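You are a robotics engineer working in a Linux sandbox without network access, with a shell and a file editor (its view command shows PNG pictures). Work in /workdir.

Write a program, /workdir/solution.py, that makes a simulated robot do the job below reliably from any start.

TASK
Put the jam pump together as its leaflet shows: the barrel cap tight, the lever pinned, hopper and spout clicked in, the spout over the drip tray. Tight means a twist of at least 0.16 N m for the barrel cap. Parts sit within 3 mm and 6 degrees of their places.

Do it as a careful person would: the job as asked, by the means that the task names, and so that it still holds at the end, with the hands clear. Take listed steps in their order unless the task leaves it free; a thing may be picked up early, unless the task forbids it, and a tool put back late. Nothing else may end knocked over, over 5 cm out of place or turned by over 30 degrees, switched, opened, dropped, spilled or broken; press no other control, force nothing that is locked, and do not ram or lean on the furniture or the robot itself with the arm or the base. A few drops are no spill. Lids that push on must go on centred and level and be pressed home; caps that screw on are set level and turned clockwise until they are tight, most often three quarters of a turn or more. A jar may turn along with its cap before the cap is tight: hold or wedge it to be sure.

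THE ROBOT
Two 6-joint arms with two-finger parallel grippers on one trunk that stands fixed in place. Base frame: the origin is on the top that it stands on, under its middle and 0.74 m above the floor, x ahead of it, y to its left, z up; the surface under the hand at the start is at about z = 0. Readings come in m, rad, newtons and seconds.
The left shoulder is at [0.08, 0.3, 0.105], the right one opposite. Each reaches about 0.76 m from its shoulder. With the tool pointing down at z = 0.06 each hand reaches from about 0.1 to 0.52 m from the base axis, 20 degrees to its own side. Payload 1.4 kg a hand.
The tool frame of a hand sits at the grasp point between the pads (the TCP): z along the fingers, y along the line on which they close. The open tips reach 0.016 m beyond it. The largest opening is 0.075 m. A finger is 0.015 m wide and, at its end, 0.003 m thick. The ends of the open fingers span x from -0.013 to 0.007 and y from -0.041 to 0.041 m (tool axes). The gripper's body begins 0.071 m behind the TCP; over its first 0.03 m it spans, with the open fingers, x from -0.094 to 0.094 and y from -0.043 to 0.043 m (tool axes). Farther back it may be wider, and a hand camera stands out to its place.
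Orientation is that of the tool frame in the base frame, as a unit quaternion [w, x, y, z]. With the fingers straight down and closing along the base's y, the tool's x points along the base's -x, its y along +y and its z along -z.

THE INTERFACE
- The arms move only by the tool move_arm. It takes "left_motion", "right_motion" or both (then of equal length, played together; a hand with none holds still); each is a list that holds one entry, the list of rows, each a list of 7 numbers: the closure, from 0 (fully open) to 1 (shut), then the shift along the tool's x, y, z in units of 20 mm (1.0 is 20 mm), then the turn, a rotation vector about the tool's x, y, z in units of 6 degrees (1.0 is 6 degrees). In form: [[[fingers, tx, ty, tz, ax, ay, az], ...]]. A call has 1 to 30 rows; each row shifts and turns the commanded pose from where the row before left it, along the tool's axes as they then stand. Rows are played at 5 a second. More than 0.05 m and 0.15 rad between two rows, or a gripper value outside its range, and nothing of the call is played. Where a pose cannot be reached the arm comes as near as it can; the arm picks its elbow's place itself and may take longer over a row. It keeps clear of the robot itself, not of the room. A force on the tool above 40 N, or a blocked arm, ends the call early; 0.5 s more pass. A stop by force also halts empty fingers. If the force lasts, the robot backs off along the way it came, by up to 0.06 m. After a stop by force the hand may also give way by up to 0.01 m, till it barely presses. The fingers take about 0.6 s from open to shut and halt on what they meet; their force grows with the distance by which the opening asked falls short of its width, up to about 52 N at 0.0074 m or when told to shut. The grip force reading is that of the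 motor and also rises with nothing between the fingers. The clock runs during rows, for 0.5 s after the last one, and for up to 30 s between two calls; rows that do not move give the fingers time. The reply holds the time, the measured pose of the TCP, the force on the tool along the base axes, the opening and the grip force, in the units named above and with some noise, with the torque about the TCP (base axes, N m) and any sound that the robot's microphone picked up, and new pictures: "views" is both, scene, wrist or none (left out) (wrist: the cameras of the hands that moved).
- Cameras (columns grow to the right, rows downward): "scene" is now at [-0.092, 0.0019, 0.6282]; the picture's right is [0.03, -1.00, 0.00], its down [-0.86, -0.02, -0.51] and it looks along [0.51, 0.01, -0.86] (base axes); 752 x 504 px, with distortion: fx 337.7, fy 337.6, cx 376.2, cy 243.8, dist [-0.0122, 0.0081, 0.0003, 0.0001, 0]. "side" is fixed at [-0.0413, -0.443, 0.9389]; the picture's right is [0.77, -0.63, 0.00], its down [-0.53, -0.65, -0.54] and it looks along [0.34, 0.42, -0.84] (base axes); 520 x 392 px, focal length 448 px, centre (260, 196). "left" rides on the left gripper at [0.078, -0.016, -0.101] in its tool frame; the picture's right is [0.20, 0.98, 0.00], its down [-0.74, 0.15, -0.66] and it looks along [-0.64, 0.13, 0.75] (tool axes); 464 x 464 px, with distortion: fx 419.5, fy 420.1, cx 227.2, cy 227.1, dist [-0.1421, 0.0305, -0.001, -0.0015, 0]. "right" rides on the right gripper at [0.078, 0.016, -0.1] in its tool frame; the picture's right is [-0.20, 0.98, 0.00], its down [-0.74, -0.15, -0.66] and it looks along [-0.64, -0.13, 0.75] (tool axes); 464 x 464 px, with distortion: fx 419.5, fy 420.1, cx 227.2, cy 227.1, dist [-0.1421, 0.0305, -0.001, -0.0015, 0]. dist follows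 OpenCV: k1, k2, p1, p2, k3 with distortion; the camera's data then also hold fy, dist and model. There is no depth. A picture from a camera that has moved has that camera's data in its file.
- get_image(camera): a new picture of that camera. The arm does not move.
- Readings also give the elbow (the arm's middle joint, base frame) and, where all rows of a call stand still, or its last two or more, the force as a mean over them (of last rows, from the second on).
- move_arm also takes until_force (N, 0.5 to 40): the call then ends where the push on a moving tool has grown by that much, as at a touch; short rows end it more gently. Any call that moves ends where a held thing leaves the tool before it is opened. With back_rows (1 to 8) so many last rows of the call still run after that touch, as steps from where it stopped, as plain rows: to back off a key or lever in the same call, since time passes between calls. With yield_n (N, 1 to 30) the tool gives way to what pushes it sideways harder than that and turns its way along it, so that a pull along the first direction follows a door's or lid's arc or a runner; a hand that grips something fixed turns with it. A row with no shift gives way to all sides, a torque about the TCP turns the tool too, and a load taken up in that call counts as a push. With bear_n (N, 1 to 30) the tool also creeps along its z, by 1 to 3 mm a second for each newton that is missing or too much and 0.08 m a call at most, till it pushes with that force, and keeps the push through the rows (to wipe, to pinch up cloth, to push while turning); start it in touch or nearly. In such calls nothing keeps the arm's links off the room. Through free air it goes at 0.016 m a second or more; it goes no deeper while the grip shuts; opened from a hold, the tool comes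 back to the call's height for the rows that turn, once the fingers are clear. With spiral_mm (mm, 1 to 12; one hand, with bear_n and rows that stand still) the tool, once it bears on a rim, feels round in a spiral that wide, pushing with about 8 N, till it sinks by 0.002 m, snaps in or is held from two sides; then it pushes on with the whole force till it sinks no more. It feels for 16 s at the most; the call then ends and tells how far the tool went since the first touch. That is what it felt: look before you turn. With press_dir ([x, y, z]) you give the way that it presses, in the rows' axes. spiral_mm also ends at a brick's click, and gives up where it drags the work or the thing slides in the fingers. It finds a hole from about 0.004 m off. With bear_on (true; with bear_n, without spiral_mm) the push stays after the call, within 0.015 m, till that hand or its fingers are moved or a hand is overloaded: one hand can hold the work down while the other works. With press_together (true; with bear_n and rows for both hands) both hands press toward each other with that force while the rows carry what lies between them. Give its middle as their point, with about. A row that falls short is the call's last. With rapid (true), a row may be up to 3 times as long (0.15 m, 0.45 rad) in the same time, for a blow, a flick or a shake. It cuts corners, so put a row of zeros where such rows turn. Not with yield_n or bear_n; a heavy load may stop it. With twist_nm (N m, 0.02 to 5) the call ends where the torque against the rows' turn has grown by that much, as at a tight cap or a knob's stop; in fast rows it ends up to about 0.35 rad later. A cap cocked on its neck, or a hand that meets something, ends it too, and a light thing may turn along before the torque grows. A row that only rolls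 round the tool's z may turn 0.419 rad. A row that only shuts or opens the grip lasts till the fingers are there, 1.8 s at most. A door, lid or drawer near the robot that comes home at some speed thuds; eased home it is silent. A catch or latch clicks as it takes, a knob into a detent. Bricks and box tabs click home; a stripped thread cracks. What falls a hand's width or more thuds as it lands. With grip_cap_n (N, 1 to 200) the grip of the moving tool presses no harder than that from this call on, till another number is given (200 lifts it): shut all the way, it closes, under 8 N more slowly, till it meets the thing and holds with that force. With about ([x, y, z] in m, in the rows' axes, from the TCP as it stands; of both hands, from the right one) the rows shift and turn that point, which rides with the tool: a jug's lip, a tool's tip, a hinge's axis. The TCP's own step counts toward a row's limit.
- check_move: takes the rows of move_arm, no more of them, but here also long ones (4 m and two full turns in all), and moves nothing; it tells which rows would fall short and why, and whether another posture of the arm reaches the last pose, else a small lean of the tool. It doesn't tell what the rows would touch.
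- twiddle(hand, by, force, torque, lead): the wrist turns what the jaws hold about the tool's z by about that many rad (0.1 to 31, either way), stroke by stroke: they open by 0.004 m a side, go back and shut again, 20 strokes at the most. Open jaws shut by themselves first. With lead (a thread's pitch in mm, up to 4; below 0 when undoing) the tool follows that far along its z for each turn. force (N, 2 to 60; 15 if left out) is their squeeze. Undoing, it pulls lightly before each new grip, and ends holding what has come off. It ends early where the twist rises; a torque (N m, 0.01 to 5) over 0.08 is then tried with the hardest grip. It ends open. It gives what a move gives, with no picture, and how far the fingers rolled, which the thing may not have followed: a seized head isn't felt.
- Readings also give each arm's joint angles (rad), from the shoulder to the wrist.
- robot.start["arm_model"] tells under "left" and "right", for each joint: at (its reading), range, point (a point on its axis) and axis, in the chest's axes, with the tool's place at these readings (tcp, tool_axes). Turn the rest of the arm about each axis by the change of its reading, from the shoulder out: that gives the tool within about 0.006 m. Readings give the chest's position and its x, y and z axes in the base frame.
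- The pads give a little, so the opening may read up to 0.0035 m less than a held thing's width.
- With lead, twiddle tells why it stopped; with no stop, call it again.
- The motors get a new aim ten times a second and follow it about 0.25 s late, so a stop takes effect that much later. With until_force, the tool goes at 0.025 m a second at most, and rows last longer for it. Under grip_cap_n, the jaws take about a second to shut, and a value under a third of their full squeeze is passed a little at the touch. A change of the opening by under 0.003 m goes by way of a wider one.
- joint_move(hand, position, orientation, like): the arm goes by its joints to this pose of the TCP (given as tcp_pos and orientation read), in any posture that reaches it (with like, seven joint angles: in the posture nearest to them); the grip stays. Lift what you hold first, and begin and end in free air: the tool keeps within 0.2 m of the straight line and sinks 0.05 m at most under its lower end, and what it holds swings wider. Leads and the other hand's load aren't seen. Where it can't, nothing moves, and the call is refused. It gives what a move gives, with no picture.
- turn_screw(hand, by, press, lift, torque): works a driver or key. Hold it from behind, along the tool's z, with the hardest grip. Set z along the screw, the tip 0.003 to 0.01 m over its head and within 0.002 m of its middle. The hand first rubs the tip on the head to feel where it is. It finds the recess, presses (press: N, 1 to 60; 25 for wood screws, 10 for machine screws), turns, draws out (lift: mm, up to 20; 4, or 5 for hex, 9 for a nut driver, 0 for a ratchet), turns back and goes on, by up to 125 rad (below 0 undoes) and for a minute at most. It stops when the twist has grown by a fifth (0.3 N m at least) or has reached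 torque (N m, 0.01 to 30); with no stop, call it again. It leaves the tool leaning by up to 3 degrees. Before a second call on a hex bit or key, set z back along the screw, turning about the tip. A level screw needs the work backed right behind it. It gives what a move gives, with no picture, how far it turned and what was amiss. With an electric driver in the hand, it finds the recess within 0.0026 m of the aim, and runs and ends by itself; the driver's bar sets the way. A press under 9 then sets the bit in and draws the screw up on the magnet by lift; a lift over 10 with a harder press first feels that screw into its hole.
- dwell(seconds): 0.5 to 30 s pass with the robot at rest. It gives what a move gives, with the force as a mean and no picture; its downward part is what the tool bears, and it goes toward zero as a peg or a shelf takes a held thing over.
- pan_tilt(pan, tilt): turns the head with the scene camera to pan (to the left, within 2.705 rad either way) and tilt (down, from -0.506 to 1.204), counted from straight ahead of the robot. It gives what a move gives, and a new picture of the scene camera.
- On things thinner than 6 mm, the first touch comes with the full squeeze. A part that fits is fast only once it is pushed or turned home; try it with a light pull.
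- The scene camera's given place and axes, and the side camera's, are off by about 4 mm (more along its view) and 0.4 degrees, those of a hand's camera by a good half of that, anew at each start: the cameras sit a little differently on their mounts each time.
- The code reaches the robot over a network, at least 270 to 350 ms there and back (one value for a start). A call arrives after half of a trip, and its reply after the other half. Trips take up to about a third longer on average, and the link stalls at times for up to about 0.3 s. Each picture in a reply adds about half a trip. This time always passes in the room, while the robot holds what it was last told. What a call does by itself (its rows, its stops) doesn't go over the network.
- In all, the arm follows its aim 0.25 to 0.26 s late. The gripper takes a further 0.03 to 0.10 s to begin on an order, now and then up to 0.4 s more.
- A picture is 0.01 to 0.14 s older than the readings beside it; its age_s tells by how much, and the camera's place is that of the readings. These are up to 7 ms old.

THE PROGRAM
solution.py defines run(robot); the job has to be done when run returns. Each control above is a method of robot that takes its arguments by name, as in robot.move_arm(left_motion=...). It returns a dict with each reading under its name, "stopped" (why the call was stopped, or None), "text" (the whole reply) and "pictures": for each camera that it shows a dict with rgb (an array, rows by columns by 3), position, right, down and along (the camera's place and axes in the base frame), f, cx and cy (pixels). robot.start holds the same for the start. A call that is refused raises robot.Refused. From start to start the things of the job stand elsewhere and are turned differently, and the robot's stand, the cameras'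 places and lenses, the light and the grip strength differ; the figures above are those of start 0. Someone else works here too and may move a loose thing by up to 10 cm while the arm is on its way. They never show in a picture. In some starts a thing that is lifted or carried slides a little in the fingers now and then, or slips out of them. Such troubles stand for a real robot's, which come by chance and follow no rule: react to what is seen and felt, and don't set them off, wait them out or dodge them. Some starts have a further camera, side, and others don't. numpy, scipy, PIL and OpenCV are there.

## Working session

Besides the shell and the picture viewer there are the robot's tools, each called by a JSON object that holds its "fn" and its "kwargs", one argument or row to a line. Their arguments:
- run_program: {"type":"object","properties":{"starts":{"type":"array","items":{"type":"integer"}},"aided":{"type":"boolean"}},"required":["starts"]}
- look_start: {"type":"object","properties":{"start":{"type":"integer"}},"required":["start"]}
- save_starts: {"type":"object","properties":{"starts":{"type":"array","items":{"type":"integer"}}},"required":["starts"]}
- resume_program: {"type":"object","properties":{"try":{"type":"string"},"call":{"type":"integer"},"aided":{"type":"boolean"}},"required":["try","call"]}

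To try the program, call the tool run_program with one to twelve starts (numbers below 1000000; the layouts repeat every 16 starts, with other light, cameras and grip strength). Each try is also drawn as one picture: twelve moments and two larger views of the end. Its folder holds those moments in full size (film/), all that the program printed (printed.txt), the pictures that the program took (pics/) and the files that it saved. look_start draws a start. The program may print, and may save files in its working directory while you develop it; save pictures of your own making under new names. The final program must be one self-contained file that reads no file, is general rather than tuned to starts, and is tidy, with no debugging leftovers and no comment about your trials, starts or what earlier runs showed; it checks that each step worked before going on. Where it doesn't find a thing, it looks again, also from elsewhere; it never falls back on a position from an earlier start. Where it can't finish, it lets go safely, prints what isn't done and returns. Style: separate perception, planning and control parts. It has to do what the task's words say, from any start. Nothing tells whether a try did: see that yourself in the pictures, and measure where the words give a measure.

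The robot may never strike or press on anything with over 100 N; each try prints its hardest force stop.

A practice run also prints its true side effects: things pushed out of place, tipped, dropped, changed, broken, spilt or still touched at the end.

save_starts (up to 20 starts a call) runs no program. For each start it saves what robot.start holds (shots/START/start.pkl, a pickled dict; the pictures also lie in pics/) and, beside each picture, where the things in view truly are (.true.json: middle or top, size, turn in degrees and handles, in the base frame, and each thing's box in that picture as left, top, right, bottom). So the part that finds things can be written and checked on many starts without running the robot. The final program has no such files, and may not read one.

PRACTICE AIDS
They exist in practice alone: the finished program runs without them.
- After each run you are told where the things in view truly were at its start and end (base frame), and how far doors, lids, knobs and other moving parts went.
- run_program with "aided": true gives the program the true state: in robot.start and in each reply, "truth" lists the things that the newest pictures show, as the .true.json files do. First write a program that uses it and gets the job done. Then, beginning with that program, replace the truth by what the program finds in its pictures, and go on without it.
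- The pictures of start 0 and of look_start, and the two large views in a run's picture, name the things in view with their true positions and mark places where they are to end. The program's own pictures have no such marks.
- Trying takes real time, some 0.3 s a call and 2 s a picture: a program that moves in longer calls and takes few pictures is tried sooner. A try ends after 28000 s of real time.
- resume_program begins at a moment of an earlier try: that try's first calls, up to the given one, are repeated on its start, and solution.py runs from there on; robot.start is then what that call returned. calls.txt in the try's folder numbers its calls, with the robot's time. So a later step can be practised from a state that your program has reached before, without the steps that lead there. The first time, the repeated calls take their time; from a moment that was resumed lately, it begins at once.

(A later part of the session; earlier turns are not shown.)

```bash
cd /workdir; cat src/34_tracking.py src/40_room.py src/42_steps.py
```

```text
# ======================================================================================
# Perception, part 3: following known things in new pictures
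# ======================================================================================

LEAST_SUPPORT = 0.56


def finger_shape():
    """The sharp edges of the open fingers, as the hand's own camera sees them."""
    s = Shape(1.5)
    for sign in (-1, 1):
        inner = sign * FULL_OPENING / 2 / MM
        tip, knee = (6.35, inner + 2.07 * sign, 16), (8.06, inner + 6.24 * sign, -13.95)
        s.line(tip, knee, trim=2)
        s.line(knee, (9, inner + 20.95 * sign, -51.55), trim=4)
        s.line(tip, (6.35, inner, 16), trim=0.3)
        s.line((6.35, inner, 16), (-7.56, inner, 16), trim=1.5)
        s.line((-7.56, inner, 16), (-42, inner + 0.6 * sign, -30.7), trim=3)
    return s


def gripper_mask(picture, mount, opening, margin=4):
    """The pixels of a wrist picture that the fingers and their rail cover."""
    pieces = [np.array([(x, y, z) for x, z in ((12, -61), (12, -75), (-3, -61)) for y in np.linspace(-70, 70, 15)])]
    for sign in (-1, 1):
        slices = [np.array([(x, sign * (opening / 2 / MM + y), z)
                            for x, y in ((back, 0), (front, 0), (front, thick), (back, 0.3 * thick))])
                  for z, back, front, thick in FINGER_SLICES]
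        pieces += [np.r_[a, b] for a, b in zip(slices, slices[1:])]
    mask = np.zeros(picture.rgb.shape[:2], np.uint8)
    for piece in pieces:
        corners = np.rint(picture.project(apply(inv(mount), piece * MM))).astype(np.int32)
        cv2.fillConvexPoly(mask, cv2.convexHull(corners), 1)
    return cv2.dilate(mask, cv2.getStructuringElement(cv2.MORPH_ELLIPSE, (2 * margin + 1, 2 * margin + 1))) > 0


def arm_mask(picture, camera, centres):
    """The pixels that an arm's spheres cover."""
    mask = np.zeros(picture.rgb.shape[:2], np.uint8)
    local = apply(inv(camera), centres)
    for centre, pixel, radius in zip(local, picture.project(local), SPHERE_RADII):
        if centre[2] > 0.05 and np.abs(centre[:2]).max() < 1.5 * centre[2]:
            size = (radius + 4 * MM) * picture.focal[0] * np.linalg.norm(centre) / centre[2] ** 2
            cv2.circle(mask, tuple(int(v) for v in pixel), int(size) + 1, 1, -1)
    return mask > 0


def fit_floor(placed):
    """What a fit may be off by, however many edges agree: mostly along the line of sight."""
    sight = np.r_[inv(placed)[:3, 3], 0, 0, 0] * 0.003
    return spread(0.2, 0.12) + np.outer(sight, sight)


class Tracker:
    """Fits shapes to pictures where the belief expects them, and hands good fits back to it."""

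    def __init__(self, belief):
        self.belief = belief

    def occluders(self, camera, name, placed):
        """The things that may stand between the camera and the named one."""
        back, out = inv(self.belief.where(camera)), []
        middle, radius = self._ball(name, placed)
        for other in self.belief.things():
            other_placed = back @ self.belief.where(other)
            other_middle, other_radius = self._ball(other, other_placed)
            share = np.clip(other_middle @ middle / (middle @ middle), 0, 1)
            if other != name and np.linalg.norm(other_middle - share * middle) < other_radius + share * radius:
                out.append((SHAPES[other], other_placed, -MM if self.belief.parents[name] == other else MM))
        return out

    @staticmethod
    def _ball(name, placed):
        low, high = SHAPES[name].bounds
        return apply(placed, (low + high) / 2), np.linalg.norm(high - low) / 2

    def fit(self, picture, name, wider=0.0):
        expected, covariance = self.belief.expect(picture.camera, name)
        return locate(picture, SHAPES[name], expected, covariance + fit_floor(expected) + wider,
                      self.occluders(picture.camera, name, expected))

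    def _accept(self, picture, name, fit, least_points, least_support):
        if fit is None or fit.count < (10 if name == "ball" else least_points) or fit.support < least_support \
                or fit.surprise > 5.5:
            return None
        self.belief.update(picture.camera, name, fit, fit_floor(fit.placed))
        return fit

    def follow(self, picture, name, least_points=25, least_support=LEAST_SUPPORT):
        """Returns the fit if the picture shows the thing about where it is believed to be."""
        return self._accept(picture, name, self.fit(picture, name), least_points, least_support)

    def follow_held(self, picture, name, slide):
        """Follows a held part; it is taken to have slid only where that fits clearly better."""
        fit = self.fit(picture, name)
        if fit and (fit.support < 0.8 or fit.surprise > 3):
            slid = self.fit(picture, name, slide)
            if slid.support > max(fit.support + (0.07 if fit.surprise < 4 else -0.02), 0.62):
                self.belief.loosen(name, slide)
                fit = slid
        return self._accept(picture, name, fit, 25, LEAST_SUPPORT)

    def follow_all(self, picture, but=()):
        """Follows the other things that are well in view and not yet well known."""
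        for name in self.belief.things():
            expected, covariance = self.belief.expect(picture.camera, name)
            middle, _ = self._ball(name, expected)
            if name not in but and 0.05 < middle[2] < 0.45 and picture.shows(picture.project(middle)) \
                    and np.trace(covariance[:3, :3]) > (0.8 * MM) ** 2:
                self.follow(picture, name, least_points=40, least_support=0.62)

    def follow_fingers(self, picture, hand):
        """Finds how the camera sits on its mount from a picture of the fully open fingers."""
        picture.blocked = np.zeros_like(picture.blocked)
        expected, covariance = self.belief.expect(picture.camera, hand)
        floor = spread(0.3, 0.3)
        fit = locate(picture, finger_shape(), expected, covariance + floor)
        if fit and fit.support > LEAST_SUPPORT and fit.surprise < 4.5:
            self.belief.update(picture.camera, hand, fit, floor)


# ======================================================================================
# Planning, part 1: clearances and paths
# ======================================================================================

FAR = 0.095
TRAVEL_CLEARANCE = np.array([0.022, 0.028, 0.02])  # fingers and load, rest of the arm, the robot itself
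PARKED = np.array([0.0, -0.5, 1.3, 1.05, 0.0, 0.0])


def surroundings_shape():
    """What bounds the bench, in the leaflet's frame: the wall behind it and the next bench's board."""
    s = Shape()
    s.box(186, 400, -1500, 1500, 0, 1500)
    s.solids.append((False, pose((0.051, 0.9, 0.1325), rot(EY * math.atan2(97, 263))), np.array([0.003, 0.5, 0.141])))
    return s


def side_wall_shape():
    """The limit of the bench to the right of the pump."""
    s = Shape()
    s.box(-1000, 1000, -900, -585, 0, 1500)
    return s


SURROUNDINGS, SIDE_WALL = surroundings_shape(), side_wall_shape()


def resting_arm_shape(frames):
    s = Shape()
    shoulder, elbow, wrist, hand, tip = (frames[k, :3, 3] / MM for k in (1, 2, 3, 5, 6))
    for a, b, radius in ((shoulder * (1, 1, 0), shoulder + 50 * EZ, 60), (shoulder, elbow, 55), (elbow, wrist, 75),
                         (wrist, hand, 90), (hand, tip, 115)):
        s.cylinder(a - 25 * unit(b - a), b + 25 * unit(b - a), radius)
    return s


class Room:
    """A snapshot of everything that one arm has to keep clear of."""

    def __init__(self, belief, hand, clutter, other_posture=None):
        self.hand, self.model, self.bodies = hand, belief.arm(hand), {}
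        other_posture = belief.joints[OTHER[hand]] if other_posture is None else other_posture
        self.add("other arm", resting_arm_shape(belief.arm(OTHER[hand]).frames(other_posture)), pose())
        self.add("stand", STAND, pose())
        for name in belief.things():
            if belief.parents[name] != hand:
                self.add(name, SHAPES[name], belief.where(name))
        if "leaflet" in self.bodies:
            self.add("surroundings", SURROUNDINGS, belief.where("leaflet"))
        if "base" in self.bodies:
            self.add("side wall", SIDE_WALL, pose(belief.where("base")[:3, 3]))
        for k, (shape, frame) in enumerate(clutter):
            self.add(k, shape, frame)

    def add(self, name, shape, frame):
        corners = apply(frame, list(itertools.product(*np.transpose(shape.bounds))))
        self.bodies[name] = shape, inv(frame), corners.min(0) - FAR, corners.max(0) + FAR

    def distance(self, points, skip=()):
        """How far points (..., 3) are from the nearest body, up to FAR."""
        flat = points.reshape(-1, 3)
        out, (x, y, z) = np.full(len(flat), FAR), np.ascontiguousarray(flat.T)
        for name, (shape, back, low, high) in self.bodies.items():
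            near = np.flatnonzero((z < high[2]) & (y > low[1]) & (y < high[1]) & (x > low[0]) & (x < high[0]))
            if len(near) and name not in skip:
                out[near] = np.minimum(out[near], shape.distance(apply(back, flat[near])))
        return out.reshape(points.shape[:-1])

    def own_clearance(self, q, opening):
        """The gap between the hand and the robot's own body, as the robot reckons it."""
        frames = link_frames(self.hand, q)
        centres = arm_spheres(self.hand, frames, opening)
        hand, lower = centres[:, OUTER_SPHERES], centres[:, FOREARM_END:]
        gaps = np.linalg.norm(hand[:, :, None] - lower[:, None], axis=-1) - SPHERE_RADII[FOREARM_END:]
        to_stand = STAND.distance(centres[:, FINGERS_END:FOREARM_END].reshape(-1, 3)).reshape(len(q), -1)
        swing = np.c_[np.cos(q[:, 0]), np.sin(SIDE[self.hand] * q[:, 0])]
        wrist_out = ((frames[:, 5, :2, 3] - arm_root(self.hand)[:2]) * swing).sum(1)
        return np.min([(gaps.min(2) - SPHERE_RADII[OUTER_SPHERES]).min(1), wrist_out - 0.025,
                       (to_stand - SPHERE_RADII[FINGERS_END:FOREARM_END]).min(1)], 0)

    def clearances(self, q, opening, load=None, skip=(), low=False):
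        """For each posture the gaps left to the fingers and their load, to the rest of the arm, and to the robot.

        load holds points in the tool frame. With low, the fingers may come down to the table and touch what is
        named in skip.
        """
        frames = self.model.frames(q)
        centres = arm_spheres(self.hand, frames, opening)
        tips, radii = centres[:, :FINGERS_END], SPHERE_RADII[:FINGERS_END]
        if load is not None:
            carried = load @ frames[:, 6, :3, :3].swapaxes(1, 2) + frames[:, 6, None, :3, 3]
            tips, radii = np.concatenate([tips, carried], 1), np.r_[radii, np.zeros(len(load))]
        fingers = self.distance(tips, skip) if low else np.minimum(self.distance(tips, skip), tips[..., 2])
        rest = centres[:, FINGERS_END:-3]
        rest = np.minimum(self.distance(rest, ("stand",)), rest[..., 2]) - SPHERE_RADII[FINGERS_END:-3]
        return np.c_[(fingers - radii).min(1), rest.min(1), self.own_clearance(q, opening)]


def sweep(hand, a, b, step):
    """Postures from a to b, such that no part of the hand moves much more than step between two of them."""
    probes = arm_spheres(hand, link_frames(hand, np.linspace(a, b, 9)), 0.0)[:, OUTER_SPHERES]
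    length = np.linalg.norm(np.diff(probes, axis=0), axis=-1).max() * 8
    return np.linspace(a, b, int(length / step) + 2)


class PathFinder:
    """Straight joint moves from one posture to another; the ends may be tighter than the way between them."""

    WEIGHTS = np.array([1.0, 1.0, 1.0, 0.6, 0.5, 0.3])

    def __init__(self, room, start, goal, opening, load):
        self.room, self.opening, self.load = room, opening, load
        self.ends = np.array([start, goal])
        self.end_places = self._places(self.ends)
        self.end_gaps = room.clearances(self.ends, opening, load)
        self.random = np.random.default_rng(0)

    def _places(self, q):
        return arm_spheres(self.room.hand, link_frames(self.room.hand, q), 0.0)[:, OUTER_SPHERES]

    def _fine(self, q):
        away = np.linalg.norm(self._places(q)[:, None] - self.end_places, axis=-1).max(-1)
        needed = np.minimum((self.end_gaps - 3 * MM + 0.12 * away[..., None]).min(1), TRAVEL_CLEARANCE)
        return (self.room.clearances(q, self.opening, self.load) >= needed).all(1)

    def _free(self, a, b):
        q = sweep(self.room.hand, a, b, 0.015)
        return self._fine(q[::4]).all() and self._fine(q).all()

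    def _length(self, a, b):
        return np.linalg.norm((a - b) * self.WEIGHTS, axis=-1)

    def _waypoints(self, scatter):
        """Free postures round the way, with the arm more or less drawn up."""
        share, raised = self.random.uniform(0, 1, (2, 120, 1))
        share = np.clip(2 * share - 0.5, 0, 1)
        q = self.ends[0] + share * (self.ends[1] - self.ends[0])
        q[:, 1:4] += raised ** 2 * (PARKED[1:4] - q[:, 1:4])
        q += self.random.normal(size=q.shape) * scatter * self.random.uniform(0, 1, (len(q), 1)) / self.WEIGHTS ** 0.5
        q = q[joint_margin(q) > 0.08]
        return q[self._fine(q)] if len(q) else q

    def find(self):
        """The waypoints after the start, or None: the shortest way through a lazily checked road map."""
        nodes, state = self.ends, np.zeros((2, 2))
        for scatter in (0.15, 0.3, 0.5, 0.8, None):
            for _ in range(60):
                lengths = self._length(nodes[:, None], nodes[None])
                costs = np.where(state < 0, 0, lengths + np.where(state > 0, 0.1, 0.3 + 0.3 * lengths))
                before = csgraph.dijkstra(costs, indices=1, return_predecessors=True)[1]
                way = [0]
                while way[-1] not in (1, -9999):
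                    way.append(before[way[-1]])
                if way[-1] != 1:
                    break
                for a, b in zip(way, way[1:]):
                    if state[a, b] == 0:
                        state[a, b] = state[b, a] = 1 if self._free(nodes[a], nodes[b]) else -1
                    if state[a, b] < 0:
                        break
                else:
                    return list(nodes[way[1:]])
            if scatter:
                nodes = np.r_[nodes, self._waypoints(scatter)]
                state = np.pad(state, (0, len(nodes) - len(state)))
        return None


# ======================================================================================
# Planning, part 2: the leaflet's steps, and the grasps that serve for them
# ======================================================================================

DOWN = np.diag([-1.0, 1.0, -1.0])
PITCHES = np.arange(-20, 46, 5) * DEG
STANDOFF = 0.045


def turns_about(axis, point=(0, 0, 0), count=24):
    middle = pose(np.array(point) * MM)
    return np.array([middle @ turn(axis, 2 * math.pi * k / count) @ inv(middle) for k in range(count)])


ROUND, HALF_TURN, FIXED = turns_about(EZ), turns_about(EZ, count=2), turns_about(EZ, count=1)
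ANY_WAY = np.array([spin @ pose(8 * MM * EZ) @ turn(EY, 20 * DEG - pitch) @ pose(-8 * MM * EZ)
                    for spin in ROUND for pitch in PITCHES])


def grasps(point, floor, azimuths=(0,), pitches=PITCHES, worth=(1.0, 1.0)):
    """Tool poses in a part's frame, with their worth for carrying and for fitting it.

    The fingers point at point and end at the height floor.
    """
    out = []
    for azimuth, pitch in itertools.product(azimuths, pitches):
        axes = rot(EZ * azimuth * DEG) @ rot(-EY * pitch) @ DOWN
        height = floor + 16 * math.cos(pitch) + 7 * abs(math.sin(pitch))
        out.append((pose((point + axes[:, 2] * (height - point[2]) / axes[2, 2]) * MM, axes), worth))
    return out


def seat(place, height):
    return pose(np.array([*place, height]) * MM)


@dataclasses.dataclass
class Step:
    """How one part is held and where it goes; lengths in m, forces in N."""
    name: str
    goal: np.ndarray           # its pose in the base's frame
    entry: float               # how far before the goal it is still free of the pump
    inside: float              # how far before the goal it has surely found its opening
    grasps: list
    width: float               # its width between the pads
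    turns: np.ndarray          # the turns that leave it as it lies
    goal_turns: np.ndarray     # the turns that it may have at the goal
    squeeze: float = 20.0
    push: float = 4.0
    spare: float = 0.024       # how much wider than the part the fingers come down
    way: tuple = (0, 0, -1)    # the direction in which it goes in
    tip: tuple = (0, 0, 0)     # the point of it that meets the pump
    hollow: float = 0.0        # how far the fingers follow it into an opening
    clicks: bool = False

    @property
    def loose(self):
        return self.width + (0.004 if self.hollow else 0.009)


LEVER_GRASPS = [grasp for x, worth in ((-55, 1.0), (-85, 0.7), (-30, 0.7), (-118, 0.45))
                for grasp in grasps((x, 0, 10), 3, (0, 180), worth=(worth, worth))]
PIN_GRASPS = grasps((0, -13, 9.5), 2.5, (90,)) + grasps((0, -13, 9.5), 2.5, (-90,), worth=(1.0, 0.7))
LEVER_SHORT = 0.004            # the lever comes down this far before the fork's rear stop
STEPS = [
    Step("tray", seat(TRAY_BAY, 11), 0.012, 0.0035, grasps((0, 47.6, 11), 5, (0, 180)) + grasps((25.6, 0, 11), 5, (90, -90)),
         0.0012, HALF_TURN, HALF_TURN, spare=0.016),
    Step("ball", seat(NECK, 84), 0.016, 0.0, grasps((0, 0, 8), 2.2, pitches=[20 * DEG]), 0.016, ANY_WAY, ANY_WAY,
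         squeeze=10, push=0, hollow=0.009),
    Step("cage", seat(NECK, 78), 0.019, 0.009, grasps((0, 0, 24), 16), 0.0118, ROUND, ROUND, hollow=0.005),
    Step("piston", seat(BARREL, 60), 0.057, 0.046, grasps((0, 0, 70), 59), 0.0099, ROUND, ROUND, squeeze=30, push=8),
    Step("cap", seat(BARREL, 105), 0.028, 0.0035, grasps((0, 0, 10), 3, pitches=PITCHES[7:13]), 0.0494, ROUND, ROUND),
    Step("lever", seat(HINGE, 140), 0.030, 0.015, LEVER_GRASPS, 0.0117, FIXED, FIXED, squeeze=45, tip=(-0.01, 0, 0)),
    Step("pin", seat((HINGE[0], -65.8), HINGE_HEIGHT - 9.5), 0.038, 0.029, PIN_GRASPS, 0.0205,
         FIXED, turns_about(EY, (0, 0, 9.5), 36), squeeze=35, push=16, way=(0, 1, 0), tip=(0, 0.03, 0.0095)),
    Step("spout", seat(SOCKET, 60.4), 0.019, 0.010, grasps((0, 0, 30), 19, (0, 15, -15, 180, 165, -165)), 0.0218,
         FIXED, FIXED, squeeze=50, push=30, clicks=True),
    Step("hopper", seat(NECK, 76.8), 0.021, 0.011, grasps((0, 45, 96), 86, (0, 180)), 0.0042, ROUND, ROUND,
         squeeze=52, push=28, spare=0.014, clicks=True),
    Step("lid", seat(NECK, 173.3), 0.013, 0.004, grasps((0, 0, 28), 17), 0.0214, ROUND, ROUND, squeeze=30, push=10),
]
STEP = {step.name: step for step in STEPS}
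SPOUT_RESTS = [STEP["spout"].goal @ turn(EZ, angle * DEG) for angle in (-30, 30, -50, 50, -70, 70, -90, -105, 140, 160, 180)]
```

```bash
cd /workdir; cat src/44_planner.py dev/hooks.py dev/main1.py dev/pics.py dev/rec.py tools.py
```

```text
# ======================================================================================
# Planning, part 3: choosing hands, grasps, resting places and views
# ======================================================================================

def lines(tools, direction, distances):
    """Poses (tools, distances, 4, 4) that lie so far along a direction from each tool pose."""
    out = np.repeat(tools[:, None], len(distances), 1)
    out[..., :3, 3] += np.outer(distances, direction)
    return out


def leaned(tools, lean, opening):
    """The tool poses tipped sideways about the fingertips, and raised so that the lower tip is as high as before."""
    out = tools.copy()
    for tool, result in zip(tools, out) if lean else ():
        tips = pose(apply(tool, 0.011 * EZ))
        result[:] = tips @ turn(unit(np.cross(tool[:3, 1], EZ)), lean) @ inv(tips) @ tool
        result[2, 3] += max(0.0, opening / 2 * abs(math.sin(lean)) - MM)
    return out


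def together(first, second):
    """The rating of two moves that both have to work."""
    worse = np.minimum(first, second)
    return worse + 0.08 * np.where(worse > 0, np.maximum(first, second), 0)


@dataclasses.dataclass
class Move:
    """One hand takes a part and carries it to the pump, or to a resting place on the table."""
    name: str
    rating: float = -9.0
    hand: str = None
    turn: np.ndarray = None     # the turn of the part's frame in which the grasp is given
    grasp: np.ndarray = None
    opening: float = 0.0
    lean: float = 0.0
    rest: np.ndarray = None

    def tool(self, lying):
        return leaned((lying @ self.turn @ self.grasp)[None], self.lean, self.opening)[0]


class GraspRater:
    """Rates ways of taking and placing a part with one hand; a rating above 0 is feasible, above 1 easy."""

    LEAST = np.array([0.0005, 0.006, 0.014])
    AMPLE = np.array([0.008, 0.026, 0.035])

    def __init__(self, room, step):
        self.room, self.step = room, step

    def rate(self, line, opening):
        q = self.room.model.joints(line)
        rating = np.full(len(line), -9.0)
        margin = (joint_margin(q).min(1) - 0.06) / 0.3
        able = margin > 0
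        if able.any():
            gaps = self.room.clearances(q[able].reshape(-1, 6), opening, skip=(self.step.name,), low=True)
            gaps = gaps.reshape(able.sum(), -1, 3).min(1)
            shares = np.minimum(np.c_[(gaps - self.LEAST) / (self.AMPLE - self.LEAST), margin[able]], 1)
            ease = shares.mean(1) - 0.15 * np.abs(q[able, 0, 4:]).sum(1) - 0.5 * np.abs(line[able, 0, 2, 2] + 0.92)
            rating[able] = shares.min(1) * (1 + 0.5 * np.maximum(ease, 0))
        return rating

    def _best(self, frame, turns, grasp, purpose, rate):
        """For each of the part's grasps, or for the given one, its best rating over the part's turns, and that turn."""
        tools, worths = map(np.array, zip(*(self.step.grasps if grasp is None else [(grasp, (1, 1))])))
        ratings = rate((frame @ turns[None] @ tools[:, None]).reshape(-1, 4, 4)).reshape(len(tools), -1)
        return np.minimum(ratings.max(1), ratings.max(1) * worths[:, purpose]), turns[ratings.argmax(1)]

    def picks(self, lying, opening, lean=0.0, grasp=None):
        return self._best(lying, self.step.turns, grasp, 0, lambda tools: self.rate(
            lines(leaned(tools, lean, opening), EZ, (0, 0.015, 0.03, STANDOFF)), opening))

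    def places(self, base, grasp=None):
        step = self.step
        back = step.hollow + np.array([0, 0.3, 0.6, 1.0]) * (step.entry + 0.03)
        return self._best(base @ step.goal, step.goal_turns, grasp, 1, lambda tools: self.rate(
            lines(tools, -base[:3, :3] @ step.way, back), step.loose))


class Planner:
    """Decides on the next move toward a step, from what is believed about the room."""

    def __init__(self, belief):
        self.belief, self.clutter, self.random = belief, [], np.random.default_rng(0)

    def room(self, hand, without=(), other_parked=False):
        room = Room(self.belief, hand, self.clutter, PARKED if other_parked else None)
        for name in without:
            room.bodies.pop(name, None)
        return room

    def _raters(self, step, without=()):
        return {hand: GraspRater(self.room(hand, without, True), step) for hand in HANDS}

    def _takes(self, step, without=()):
        """Rows of each grasp's rating and turn, with hand, opening and lean; awkward ones only where needed."""
        lying, raters, out = self.belief.where(step.name), self._raters(step, without), []
        wide, narrow = min(step.width + step.spare, FULL_OPENING), step.width + 0.014
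        for opening, lean, worth in ((wide, 0, 1.0), (narrow, 0, 0.8), (narrow, 9, 0.7), (narrow, -9, 0.7)):
            if not out or max(row[0].max() for row in out) < worth:
                for hand in HANDS:
                    ratings, turns = raters[hand].picks(lying, opening, lean * DEG)
                    out.append((np.minimum(ratings, worth * ratings), turns, hand, opening, lean * DEG))
        return sorted(out, key=lambda row: -row[0].max())

    @staticmethod
    def _choose(step, takes, onward, rest=None):
        """The best of the takes, given for each hand how well each grasp serves afterwards."""
        best = Move(step.name)
        for ratings, turns, hand, opening, lean in takes:
            ratings = together(ratings, onward[hand])
            k = ratings.argmax()
            if ratings[k] > best.rating:
                best = Move(step.name, ratings[k], hand, turns[k], step.grasps[k][0], opening, lean, rest)
        return best

    def resting_places(self, step, hand, away_from=None):
        """Free spots on the table, the roomiest and handiest first; the top-heavy spout rests in its socket."""
        if step.name == "spout":
            yield from (self.belief.where("base") @ rest for rest in SPOUT_RESTS)
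            return
        room = self.room(hand, (step.name, "other arm"))
        spots = np.array([(x, y, 0.012) for x in np.arange(0.13, 0.48, 0.02) for y in np.arange(-0.56, 0.57, 0.02)])
        low, high = SHAPES[step.name].bounds
        free = room.distance(spots) - min(0.04, (high - low)[:2].min() / 2)
        reach = np.array([np.linalg.norm(spots - arm_root(h), axis=1) for h in (hand, OTHER[hand])])
        score = np.minimum(free, 0.06) - 0.3 * np.abs(reach[0] - 0.32) - 0.1 * np.abs(reach[1] - 0.32)
        if away_from is not None:
            score -= np.linalg.norm(spots - away_from, axis=1) < 0.2
        middle = pose(-(low + high) / 2 * (1, 1, 0))
        for _ in range(8):
            x, y, _ = spot = spots[score.argmax()]
            score[np.linalg.norm(spots - spot, axis=1) < 0.06] = -9
            for yaw in np.arange(1 if len(step.turns) > 2 else 12 // len(step.turns)) * math.pi / 6:
                frame = flat_pose(x, y, yaw) @ middle
                if room.distance(apply(frame, SHAPES[step.name].cloud)).min() > 0.022:
                    yield frame

    def _by_way_of_rest(self, step, takes, away_from=None):
        """The best move to a resting place from which the part can go to the pump, if need be by a second one."""
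        raters, best, rests = self._raters(step, (step.name,)), Move(step.name), []
        places = np.array([raters[hand].places(self.belief.where("base"))[0] for hand in HANDS])
        wide = min(step.width + step.spare, FULL_OPENING)

        def option(rest, there, onward):
            move = self._choose(step, takes, dict(zip(HANDS, there)), rest)
            move.rating = float(together(move.rating, onward))
            return max(best, move, key=lambda choice: choice.rating)

        for rest in self.resting_places(step, takes[0][2], away_from):
            there = np.array([raters[hand].picks(rest, wide)[0] for hand in HANDS])
            rests.append((rest, there, together(there, places).max()))
            best = option(*rests[-1])
            if best.rating > min(takes[0][0].max(), 1.2) + 0.1:
                break
        for rest, there, _ in rests if best.rating < 0.15 else ():
            best = option(rest, there, 0.5 * max(min(together(there, then).max(), onward) for _, then, onward in rests))
        return best

    def next_move(self, step):
        """The part goes straight to the pump if it can, else by way of a rest, or what blocks it is moved."""
        takes, raters = self._takes(step), self._raters(step, (step.name,))
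        best = self._choose(step, takes, {h: raters[h].places(self.belief.where("base"))[0] for h in HANDS})
        if best.rating < 0.45:
            resting = self._by_way_of_rest(step, takes)
            best = resting if resting.rating > best.rating + 0.25 or best.rating <= 0 else best
        reach, here = takes[0][0].max(), self.belief.where(step.name)[:3, 3]
        if reach < 0.25:
            for other in self.belief.things():
                if other in STEP and other not in (step.name, "spout") and self.belief.parents[other] is None \
                        and np.linalg.norm(self.belief.where(other)[:3, 3] - here) < 0.2 \
                        and self._takes(step, (other,))[0][0].max() > max(reach, 0) + 0.25:
                    aside = self._by_way_of_rest(STEP[other], self._takes(STEP[other]), here)
                    if aside.rating > 0.2:
                        return aside
        return best

    def views(self, hand, target, nearest, farthest, clearance=0.04, opening=FULL_OPENING, lowest=0.3):
        """Free postures in which the hand's camera looks at a point from such a distance."""
        room, cameras = self.room(hand), []
        heading = math.atan2(*(target - arm_root(hand))[1::-1])
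        for distance, elevation, side, roll, nod in self.random.uniform(
                (nearest, lowest, -1.8, -1.2, 0.0), (farthest, 1.5, 1.8, 1.2, 0.25), (1500, 5)):
            axes = rot(EZ * (heading + side)) @ rot(EY * (elevation + math.pi / 2))
            cameras.append(pose(target - distance * axes[:, 2], axes @ rot(EZ * (math.pi / 2 + roll)) @ rot(-EX * nod)))
        q = room.model.joints(np.array(cameras) @ inv(self.belief.local(hand + " camera")))
        q = q[joint_margin(q) > 0.12]
        return q[(room.clearances(q, opening) > (clearance, clearance, 0.022)).all(1)] if len(q) else q



# ---------------------------------------------------------------- dev only
import pickle, os, time, traceback, copy
np.set_printoptions(linewidth=200,suppress=True,precision=1)
NAME={'jam pump base':'base','drip tray':'tray','valve ball':'ball','valve cage':'cage','pump piston':'piston','barrel cap':'cap','pump lever':'lever','hinge pin':'pin','filling spout':'spout','jam hopper':'hopper','hopper lid':'lid'}
def truepose(t):
    n=t['name']; yaw=t['yaw']*DEG; off=0
    if n in('jam pump base','drip tray'): yaw+=np.pi/2
    if n=='pump lever': yaw+=np.pi/2; off=(.0715,0,0)
    if n=='hinge pin': yaw+=np.pi/2; off=(0,-.0055,0)
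    if n=='filling spout': yaw+=np.pi/2; off=(.0255,0,0)
    if n=='leaflet': yaw+=np.pi/2; off=(-.0965,0,0)
    return flat_pose(*t['centre'][:2],yaw)@pose(off)
class Rec:
    def __init__(s,robot,n=0): s.robot=robot; s.start=robot.start; s.Refused=robot.Refused; s.n=n; s.f=open('rec.pkl','wb'); pickle.dump((0,'start',{},robot.start),s.f); s.truth={}; s.note(robot.start)
    def note(s,r):
        for t in r.get('truth') or []: s.truth[NAME.get(t['name'],t['name'])]=t
    def __getattr__(s,k):
        def f(**a):
            r=getattr(s.robot,k)(**a); s.n+=1; pickle.dump((s.n,k,a,r),s.f); s.f.flush(); s.note(r); DEV['r']=r
            extra=[l for l in r['text'].split('\n') if not l.startswith(('t:','left','right','chest','head','pictures'))]
            if extra or r.get('stopped'): log('   TEXT',' | '.join(extra)[:160])
            return r
        return f
DEV={'log':None,'rec':None,'depth':0}
def log(*a):
    if DEV['log'] is None: DEV['log']=open('log.txt','w')
    print('%4d'%(DEV['rec'].n if DEV['rec'] else 0),*a,file=DEV['log'],flush=True)
def desc(tool,base=np.eye(4)):
    R=base[:3,:3].T@tool[:3,:3]; y=R[:,1]; az=math.atan2(-y[0],y[1]); z=rot(-EZ*az)@R[:,2]
    return '%d/%d%s'%(round(az/DEG),round(math.atan2(z[0],-z[2])/DEG),'' if abs(y[2])<.02 else '/%d'%round(math.asin(y[2])/DEG))
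def p6(F): v=log6(F); return '%s %s'%(v[:3]*1000,v[3:]/DEG)
def wrapm(cls,name):
    def deco(g):
        orig=getattr(cls,name); setattr(cls,name,lambda s,*a,**k: g(orig,s,*a,**k))
    return deco
def centre(b,name):
    lo,hi=SHAPES[name].bounds; return apply(b.where(name),(lo+hi)/2)
def relerr(b,name):
    "belief minus truth of the part's middle, less the same for the base, in base axes"
    T=DEV['rec'].truth if DEV['rec'] else {}
    if name not in T or 'base' not in T or 'base' not in b.parents: return ''
    e=centre(b,name)-T[name]['centre']; return 'vs truth %s'%(b.where('base')[:3,:3].T@(e-(name!='base')*(centre(b,'base')-T['base']['centre'])*(1,1,0))*1000)
@wrapm(Tracker,'_accept')
def _(o,s,p,name,f,*a):
    b=s.belief; e,c=b.expect(p.camera,name); r=o(s,p,name,f,*a)
    pickle.dump((DEV['rec'].n if DEV['rec'] else 0,p.camera,name,e,f and f.placed,bool(r)),DEV.setdefault('fitfile',None) or DEV.update(fitfile=open('fits.pkl','wb')) or DEV['fitfile']); DEV['fitfile'].flush()
    log('     fit',p.camera[0],name,'OK ' if r else 'BAD',f and 'sup %.2f n %d sur %.1f d %s'%(f.support,f.count,f.surprise,p6(inv(e)@f.placed)),relerr(b,name))
    return r
@wrapm(Arm,'settle')
def _(o,s,tool,point=np.zeros(3),*a,**k):
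    n=DEV['rec'].n; o(s,tool,point,*a,**k); log('    settle %d calls'%(DEV['rec'].n-n),(apply(s.tool,point)-apply(tool,point))*1000,'%.2f deg'%(gap(s.tool,tool)[1]/DEG),'sag',(s.lag.mean[:,0]/DEG*10).round(),'play',(s.lag.mean[:,1]/DEG*10).round())
@wrapm(Arm,'bear')
def _(o,s,tool,point,force,*a):
    r=o(s,tool,point,force,*a); B=s.belief.where('base'); log('    bear F%.1f'%np.linalg.norm(force),'at',apply(inv(B)@r,point)*1000,'off',B[:3,:3].T@(apply(r,point)-apply(tool,point))*1000,'rot',B[:3,:3].T@r[:3,:3]@rotvec(inv(tool)@r)/DEG,'Fread',B[:3,:3].T@DEV['r'][s.hand+'_contact_force'],'w %.1f'%(s.width*1000),'Tz %.2f'%DEV['r'][s.hand+'_ft_torque'][2]); return r
@wrapm(Arm,'shut')
def _(o,s,f):
    r=o(s,f); log('    shut w %.1f F %.1f'%(r*1000,DEV['r'][s.hand+'_grasp_force'])); return r
@wrapm(Hands,'route')
def _(o,s,h,g):
    t=time.time(); r=o(s,h,g); log('    route',h,r and len(r),'%.1fs'%(time.time()-t)); return r
@wrapm(Planner,'next_move')
def _(o,s,st):
    m=o(s,st); log('  MOVE',m.name,'%.2f'%m.rating,m.hand,m.hand and (desc(m.tool(s.belief.where(m.name))),m.grasp[:3,3]*1000),m.rest is not None and (m.rest[:2,3]*1000,round(yaw_of(m.rest)/DEG))); return m
@wrapm(Hands,'push')
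def _(o,s,h,*a):
    n=s.held(h); log('   push',n,desc(s.arms[h].tool,s.belief.where('base')),'in hand',p6(s.belief.local(n)),relerr(s.belief,n)); o(s,h,*a)
@wrapm(Hands,'insert')
def _(o,s,h,st):
    r=o(s,h,st); log('   inserted',st.name,'short %.1f'%(r*1000),DEV['rec'].truth.get(st.name,{}).get('foot_top_z')); return r
@wrapm(Arm,'sweep')
def _(o,s,tools,*a,**k):
    y=s.tool; r=o(s,tools,*a,**k); log('    sweep %d rows %.0f deg'%(len(tools),gap(y,s.tool)[1]/DEG),'F',DEV['r'][s.hand+'_contact_force'],'Tz',s.twist,'z %.1f'%(s.tool[2,3]*1000)); return r
def checkpoint(H,tag):
    L=H.link; robot=L.robot; L.robot=None
    pickle.dump((DEV['rec'].n,{k:v for k,v in vars(H.belief).items()},{h:(a.aim,a.closure,vars(a.lag)) for h,a in L.arms.items()}),open('ck_%s.pkl'%tag,'wb')); L.robot=robot; log('CHECKPOINT',tag)
def run(robot):
    cfg=eval(open('/workdir/dev/cfg.txt').read()); ck=cfg.get('ck') and pickle.load(open('/workdir/runs/%s/ck_%s.pkl'%cfg['ck'],'rb'))
    rec=DEV['rec']=Rec(robot,ck[0] if ck else 0); b=Belief(); L=Link(rec,b); P=Planner(b); H=Hands(L,P); DEV['r']=robot.start
    try:
        if ck:
            vars(b).update(ck[1])
            for h,(aim,cl,lag) in ck[2].items(): L.arms[h].aim,L.arms[h].closure=aim,cl; vars(L.arms[h].lag).update(lag)
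        else:
            for h in HANDS: H.tracker.follow_fingers(Picture(robot.start['pictures'][h],h+' camera'),h)
            rng=np.random.default_rng(0)
            for n,t in rec.truth.items():
                if n in SHAPES: b.put(n,None,truepose(t)@flat_pose(*rng.normal(size=2)*.002,0),on_table(4,1.5 if n in('base','leaflet') else 4 if len(STEP[n].turns)<3 else .01))
            if 'leaflet' not in b.parents: b.put('leaflet',None,pose(b.where('base')[:3,3]+[.14,.03,0]),on_table(20,2))
            for h in HANDS: H.park(h)
            for h in HANDS: H.calibrate(h)
            checkpoint(H,'cal')
    except Exception: log(traceback.format_exc()); return
    for st in STEPS:
        if st.name not in cfg['steps']: continue
        log('STEP',st.name)
        try:
            for k in range(4):
                m=P.next_move(st); H.take(m)
                if m.rest is None: break
                H.put_aside(m.hand,m.rest)
            checkpoint(H,'held_'+st.name)
            H.fit(m.hand,st); log('   now',p6(inv(st.goal)@b.local(st.name)),rec.truth.get(st.name))
            if st.name=='ball': b.forget('ball')
            checkpoint(H,st.name)
        except Exception:
            log(traceback.format_exc()[-400:])
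            try:
                for h in HANDS:
                    if H.held(h): L.arms[h].relax(); H.let_go(h,'base',0.05*EZ)
            except Exception: log(traceback.format_exc()[-400:]); return
"usage: pics.py run call[:name,name] ... -> tmp/a.png ; overlays the fitted shapes"
import sys; sys.path.insert(0,'/workdir')
from dev.rec import *
from tools import *
import lib
run=sys.argv[1]; R={n:r for n,k,a,r in read(run)}
F=[]
try:
    f=open(f'/workdir/runs/{run}/fits.pkl','rb')
    while True: F.append(pickle.load(f))
except Exception: pass
ims=[]; K=float(os.environ.get('K',1))
for a in sys.argv[2:]:
    n,_,names=a.partition(':'); n=int(n); r=R[n]
    for cam,d in r['pictures'].items():
        p=lib.Picture(d); items=[(lib.SHAPES[f[2]],f[4],(),(0,255,0) if f[5] else (255,0,0)) for f in F if f[0]==n and f[2] in names.split(',') and f[4] is not None]
        ims.append(label(draw(p,items,k=K,flip=cam in lib.HANDS),n))
save('a',grid(ims,int(os.environ.get('N',3))))
import sys; sys.path.insert(0,'/workdir')
from dev.models import *
def read(run):
    f=open('/workdir/runs/%s/rec.pkl'%run,'rb'); out=[]
    while True:
        try: out.append(pickle.load(f))
        except EOFError: return out
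def aims(R,h):
    cmd=forward(h,qof(R[0][3],h)); out=[]
    for n,k,a,r in R[1:]:
        if k=='move_arm' and h+'_motion' in a:
            rows=a[h+'_motion'][0]
            for x in rows: cmd=cmd@exp6(np.r_[np.array(x[1:4])*.02,np.array(x[4:])*6*DEG])
            out.append((n,len(rows),inverse(h,cmd),qof(r,h),r['t'],r))
            if r['stopped']: cmd=forward(h,qof(r,h))
    return out
if __name__=='__main__':
    R=read(sys.argv[1]); A=aims(R,sys.argv[2]); lo,hi=map(int,sys.argv[3:5])
    for p,c in zip(A,A[1:]):
        if lo<=c[0]<=hi: print('%3d r%2d dt%4.1f'%(c[0],c[1],c[4]-p[4]),' | '.join('%5.2f %5.2f %5.2f'%(np.clip((c[2][j]-p[2][j])/DEG,-9.9,9.9),np.clip((c[3][j]-p[3][j])/DEG,-9.9,9.9),(c[2][j]-c[3][j])/DEG) for j in range(6)))
import pickle, json, numpy as np, cv2, glob
from PIL import Image
def load(s): return pickle.load(open(f'/workdir/shots/{s}/start.pkl','rb'))
def truth(s):
    out={}
    for f in sorted(glob.glob(f'/workdir/shots/{s}/pics/*.true.json')):
        for t in json.load(open(f))['things']:
            out.setdefault(t['name'],t)
    return out
def save(name,img): Image.fromarray(np.ascontiguousarray(img)).save(f'/workdir/tmp/{name}.png')
def up(img,k): return cv2.resize(img,None,fx=k,fy=k,interpolation=cv2.INTER_CUBIC)
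def grid(imgs,n):
    h=max(i.shape[0] for i in imgs); w=max(i.shape[1] for i in imgs)
    r=(len(imgs)+n-1)//n
    o=np.zeros((r*h,n*w,3),np.uint8)
    for k,i in enumerate(imgs): o[k//n*h:k//n*h+i.shape[0],k%n*w:k%n*w+i.shape[1]]=i
    return o
def gam(img,g=0.7): return (255*(img/255.)**g).astype(np.uint8)
def label(img,t):
    img=np.ascontiguousarray(img).copy(); cv2.putText(img,str(t),(4,18),0,0.55,(0,255,255),2); return img
def draw(pic,items,k=2,g=0.7,flip=True):
    "items: (shape, placed, others, colour)"
    import lib
    im=up(gam(pic.rgb,g),k)
    for shape,placed,others,col in items:
        _,px,_,_=lib.seen_edges(pic,shape,placed,others)
        for p in px: cv2.circle(im,tuple(np.rint(((p+.5)*k-.5)*8).astype(int)),6,col,-1,cv2.LINE_AA,3)
    return im[::-1,::-1] if flip else im
def rectify(pic,F,x0,x1,y0,y1,k=4,step=10,g=.5):
    "F: plane frame in camera axes; ranges in mm; picture x right, y down"
    import lib
    xs=np.arange(x0,x1,1/k);ys=np.arange(y0,y1,1/k);X,Y=np.meshgrid(xs,ys)
    px=pic.project(lib.apply(F,np.stack([X,Y,0*X],-1)/1000)).astype(np.float32)
    im=cv2.remap(gam(pic.rgb,g),px,None,cv2.INTER_CUBIC); ov=im.copy()
    for x in range(int(np.ceil(x0/step))*step,x1,step): cv2.line(ov,(int((x-x0)*k),0),(int((x-x0)*k),im.shape[0]),(0,255,0) if x else (255,0,0),1)
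    for y in range(int(np.ceil(y0/step))*step,y1,step): cv2.line(ov,(0,int((y-y0)*k)),(im.shape[1],int((y-y0)*k)),(0,255,0) if y else (255,0,0),1)
    im=cv2.addWeighted(im,.7,ov,.3,0)
    for x in range(int(np.ceil(x0/step/2))*step*2,x1,step*2): cv2.putText(im,str(x),(int((x-x0)*k)-8,im.shape[0]-4),0,.4,(0,0,255),1)
    for y in range(int(np.ceil(y0/step/2))*step*2,y1,step*2): cv2.putText(im,str(y),(0,int((y-y0)*k)+4),0,.4,(0,0,255),1)
    return im
def toolpose(r,h):
    import lib
    return lib.pose(r[h+'_tcp_pos'],lib.Rotation.from_quat(np.roll(r[h+'_orientation'],-1)).as_matrix())
```

```bash
cd /workdir; sed -n '/STEP cap/,/STEP pin/p' runs/014_start0/log.txt | grep -v "fit r\|fit l\|route" | cut -c1-170 | tail -75
```

```text
 258     sweep 8 rows 32 deg F [-1.4, -1.8, 1.3] Tz 0.05 z 121.4
 259     sweep 4 rows 16 deg F [0.3, -1.8, -0.1] Tz 0.05 z 121.2
 262     sweep 21 rows 140 deg F [-1.6, -1.1, -1.0] Tz 0.0 z 121.5
 264     settle 2 calls [0.3 0.7 1.1] 0.17 deg sag [-2.  1.  0. -0. -2. -3.] play [1. 3. 1. 1. 1. 2.]
 265     shut w 49.3 F 14.6
 266     sweep 8 rows 28 deg F [-0.8, -0.6, 0.9] Tz 0.05 z 120.2
 267     sweep 8 rows 32 deg F [1.8, 1.2, 4.0] Tz 0.0 z 120.2
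 268     sweep 8 rows 32 deg F [1.1, -0.1, 1.9] Tz 0.04 z 119.8
 269     sweep 8 rows 32 deg F [-0.6, -1.2, 3.3] Tz 0.01 z 119.6
 270     sweep 4 rows 16 deg F [-0.5, -1.9, 2.3] Tz -0.01 z 119.3
 273     sweep 21 rows 140 deg F [-3.2, -1.2, -1.5] Tz -0.02 z 121.2
 276     settle 3 calls [-0.7  0.9 -0. ] 0.15 deg sag [-2.  1. -0. -2.  0. -3.] play [2. 3. 1. 1. 1. 3.]
 277     shut w 49.5 F 10.1
 278     sweep 8 rows 28 deg F [0.8, 0.6, 3.6] Tz 0.02 z 119.6
 279     sweep 8 rows 31 deg F [1.8, 0.0, 2.5] Tz 0.05 z 119.2
 280     sweep 8 rows 33 deg F [-0.3, -1.2, 0.6] Tz -0.03 z 118.9
 281     sweep 8 rows 32 deg F [-2.0, -2.1, 0.7] Tz 0.06 z 118.2
 282     sweep 4 rows 15 deg F [0.5, -1.3, 1.6] Tz 0.05 z 118.2
 286     sweep 21 rows 140 deg F [1.4, 1.2, 1.1] Tz 0.0 z 120.0
 288     settle 2 calls [-0.7  0.5  0.2] 0.06 deg sag [-2.  1. -1.  1. -0. -2.] play [2. 3. 1. 1. 2. 3.]
 289     shut w 49.7 F 14.9
 290     sweep 8 rows 28 deg F [1.0, 0.2, 3.0] Tz 0.05 z 119.1
 291     sweep 8 rows 33 deg F [2.1, 1.2, 2.5] Tz 0.04 z 119.0
 292     sweep 8 rows 32 deg F [-0.9, -2.7, 2.2] Tz 0.04 z 118.6
 293     sweep 8 rows 32 deg F [-1.9, -3.4, 1.8] Tz 0.08 z 118.3
 294     sweep 4 rows 16 deg F [-1.9, -4.0, 0.8] Tz 0.05 z 118.0
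 298     sweep 21 rows 140 deg F [-2.3, -1.1, -0.8] Tz -0.02 z 118.8
 300     settle 2 calls [-1.   0.7  0. ] 0.25 deg sag [-2.  0.  1. -1. -1. -3.] play [2. 3. 2. 1. 2. 4.]
 301     shut w 49.0 F 15.6
 302     sweep 8 rows 27 deg F [3.2, 0.3, 3.3] Tz 0.28 z 118.0
 305     sweep 6 rows 35 deg F [-1.7, 0.5, -1.9] Tz -0.01 z 118.8
 308     settle 3 calls [-0.5  0.2  0.6] 0.14 deg sag [-2.  3. -2.  1. -1. -3.] play [3. 3. 1. 1. 2. 4.]
 309     shut w 49.4 F 31.2
 310     bear F2.0 at [  5.4 -51.7  98. ] off [0.1 0.4 0.4] rot [-0.   0.  -0.5] Fread [-2.3 -1.1  2.7] w 49.3 Tz 0.30
 311     bear F2.0 at [  5.4 -51.9  98.2] off [0.1 0.2 0.7] rot [-0.1  0.1 -0.7] Fread [1.5 1.4 1.9] w 49.3 Tz 0.21
 312     bear F2.0 at [  5.3 -51.8  98.3] off [0.  0.3 0.7] rot [-0.   0.1 -0.8] Fread [ 1.2 -0.   3.1] w 49.3 Tz 0.34
 313     bear F2.0 at [  5.4 -51.9  98.5] off [0.1 0.2 0.9] rot [-0.   0.1 -0.5] Fread [3.2 0.5 3. ] w 49.3 Tz 0.28
 314     bear F2.0 at [  5.2 -51.7  98.2] off [-0.1  0.4  0.7] rot [-0.   0.1 -0.8] Fread [1.1 0.1 2.5] w 49.3 Tz 0.31
 315     bear F2.0 at [  5.3 -51.7  98.2] off [0.  0.4 0.7] rot [ 0.   0.1 -0.7] Fread [0.8 0.9 2.3] w 49.3 Tz 0.27
 316     bear F2.0 at [  5.4 -52.1  98.1] off [0.1 0.  0.5] rot [-0.1  0.3 -0.6] Fread [ 0.4 -0.5  1.9] w 49.2 Tz 0.25
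 317     bear F2.0 at [  5.2 -51.8  98.2] off [-0.1  0.3  0.6] rot [ 0.1  0.3 -0.7] Fread [2.1 0.6 3.2] w 49.2 Tz 0.32
 318     bear F2.0 at [  5.3 -52.1  98. ] off [-0.   0.   0.5] rot [-0.2  0.3 -0.7] Fread [ 0.1 -0.6  2. ] w 49.2 Tz 0.28
 319     bear F2.0 at [  5.4 -52.1  98.2] off [0.1 0.  0.6] rot [-0.1  0.4 -0.8] Fread [0.7 0.3 2. ] w 49.2 Tz 0.27
 320     bear F2.0 at [  4.5 -51.6  98.1] off [-0.8  0.5  0.6] rot [-0.4  0.5 -0.9] Fread [2.4 0.8 3. ] w 49.1 Tz 0.22
 321     bear F2.0 at [  5.5 -53.2  97.9] off [ 0.2 -1.1  0.4] rot [-0.   0.3 -1.1] Fread [0.7 1.2 1.8] w 49.0 Tz 0.13
 322     bear F2.0 at [  4.9 -52.3  98. ] off [-0.4 -0.2  0.4] rot [-0.2  0.6 -1.4] Fread [1.3 0.1 1.8] w 48.8 Tz 0.09
 323     bear F2.0 at [  4.7 -51.4  98.1] off [-0.6  0.7  0.5] rot [-0.   0.5 -2. ] Fread [3.2 2.  3.3] w 48.6 Tz 0.15
 326     sweep 3 rows 14 deg F [-2.9, -1.1, 0.1] Tz -0.05 z 118.9
 328     settle 2 calls [-0.5  0.9  0.6] 0.08 deg sag [-2.  1.  1. -1.  0. -2.] play [3. 3. 1. 1. 2. 4.]
 329     shut w 49.8 F 14.2
 330     sweep 8 rows 27 deg F [0.2, 0.0, 0.8] Tz 0.28 z 114.9
 334     sweep 5 rows 28 deg F [3.0, 1.6, 1.1] Tz -0.01 z 118.8
 338     settle 4 calls [-0.8 -0.1  0.4] 0.25 deg sag [-1.  3. -4.  1.  0. -5.] play [3. 3. 1. 0. 2. 3.]
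 339     shut w 49.5 F 31.4
 340     bear F2.0 at [  5.5 -52.2  98.5] off [ 0.2 -0.1  1.2] rot [-0.   0.  -0.3] Fread [ 1.1 -0.9  4.2] w 49.5 Tz 0.43
 341     bear F2.0 at [  5.4 -52.   98.9] off [0.1 0.1 1.6] rot [ 0.2 -0.1 -0.2] Fread [ 2.5 -0.2  1.2] w 49.5 Tz 0.39
 342     bear F2.0 at [  5.4 -51.8  98.5] off [0.1 0.3 1.1] rot [ 0.1 -0.  -0. ] Fread [-0.4 -1.1  2. ] w 49.5 Tz 0.48
 345 ^^^^^^
  File "solution.py", line 1642, in glide
    aims, direction = self._leads(self._joints([blend(self.tool, tool, share) for share in shares]))
                                  ~~~~~~~~~~~~^^^^^^^^^^^^^^^^^^^^^^^^^^^^^^^^^^^^^^^^^^^^^^^^^^^^^
  File "solution.py", line 1635, in _joints
    raise Trouble(f"the {self.hand} arm does not reach")
<run_path>.Trouble: the right arm does not reach

 345 STEP lever
 345   MOVE lever 1.36 right ('10/5', array([-54.2,  -0. ,  19.5])) (array([109.3,  35.1]), 150)
 348    TEXT stopped in row 12 (right hand): the held thing left the tool; the commanded pose is now the measured one
 348 * (end - start) for share in eased(int(size.sum()) + 2)])
    ~~~~~~~~~^^^^^^^^^^^^^^^^^^^^^^^^^^^^^^^^^^^^^^^^^^^^^^^^^^^^^^^^^^^^^^^^^^^^^^^^^
  File "solution.py", line 1611, in move
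    raise Trouble(f"the {self.hand} arm was stopped: {stop}")
<run_path>.Trouble: the right arm was stopped: stopped in row 12 (right hand): the held thing left the tool; the commanded pose is now the measured one

 348 STEP pin
```

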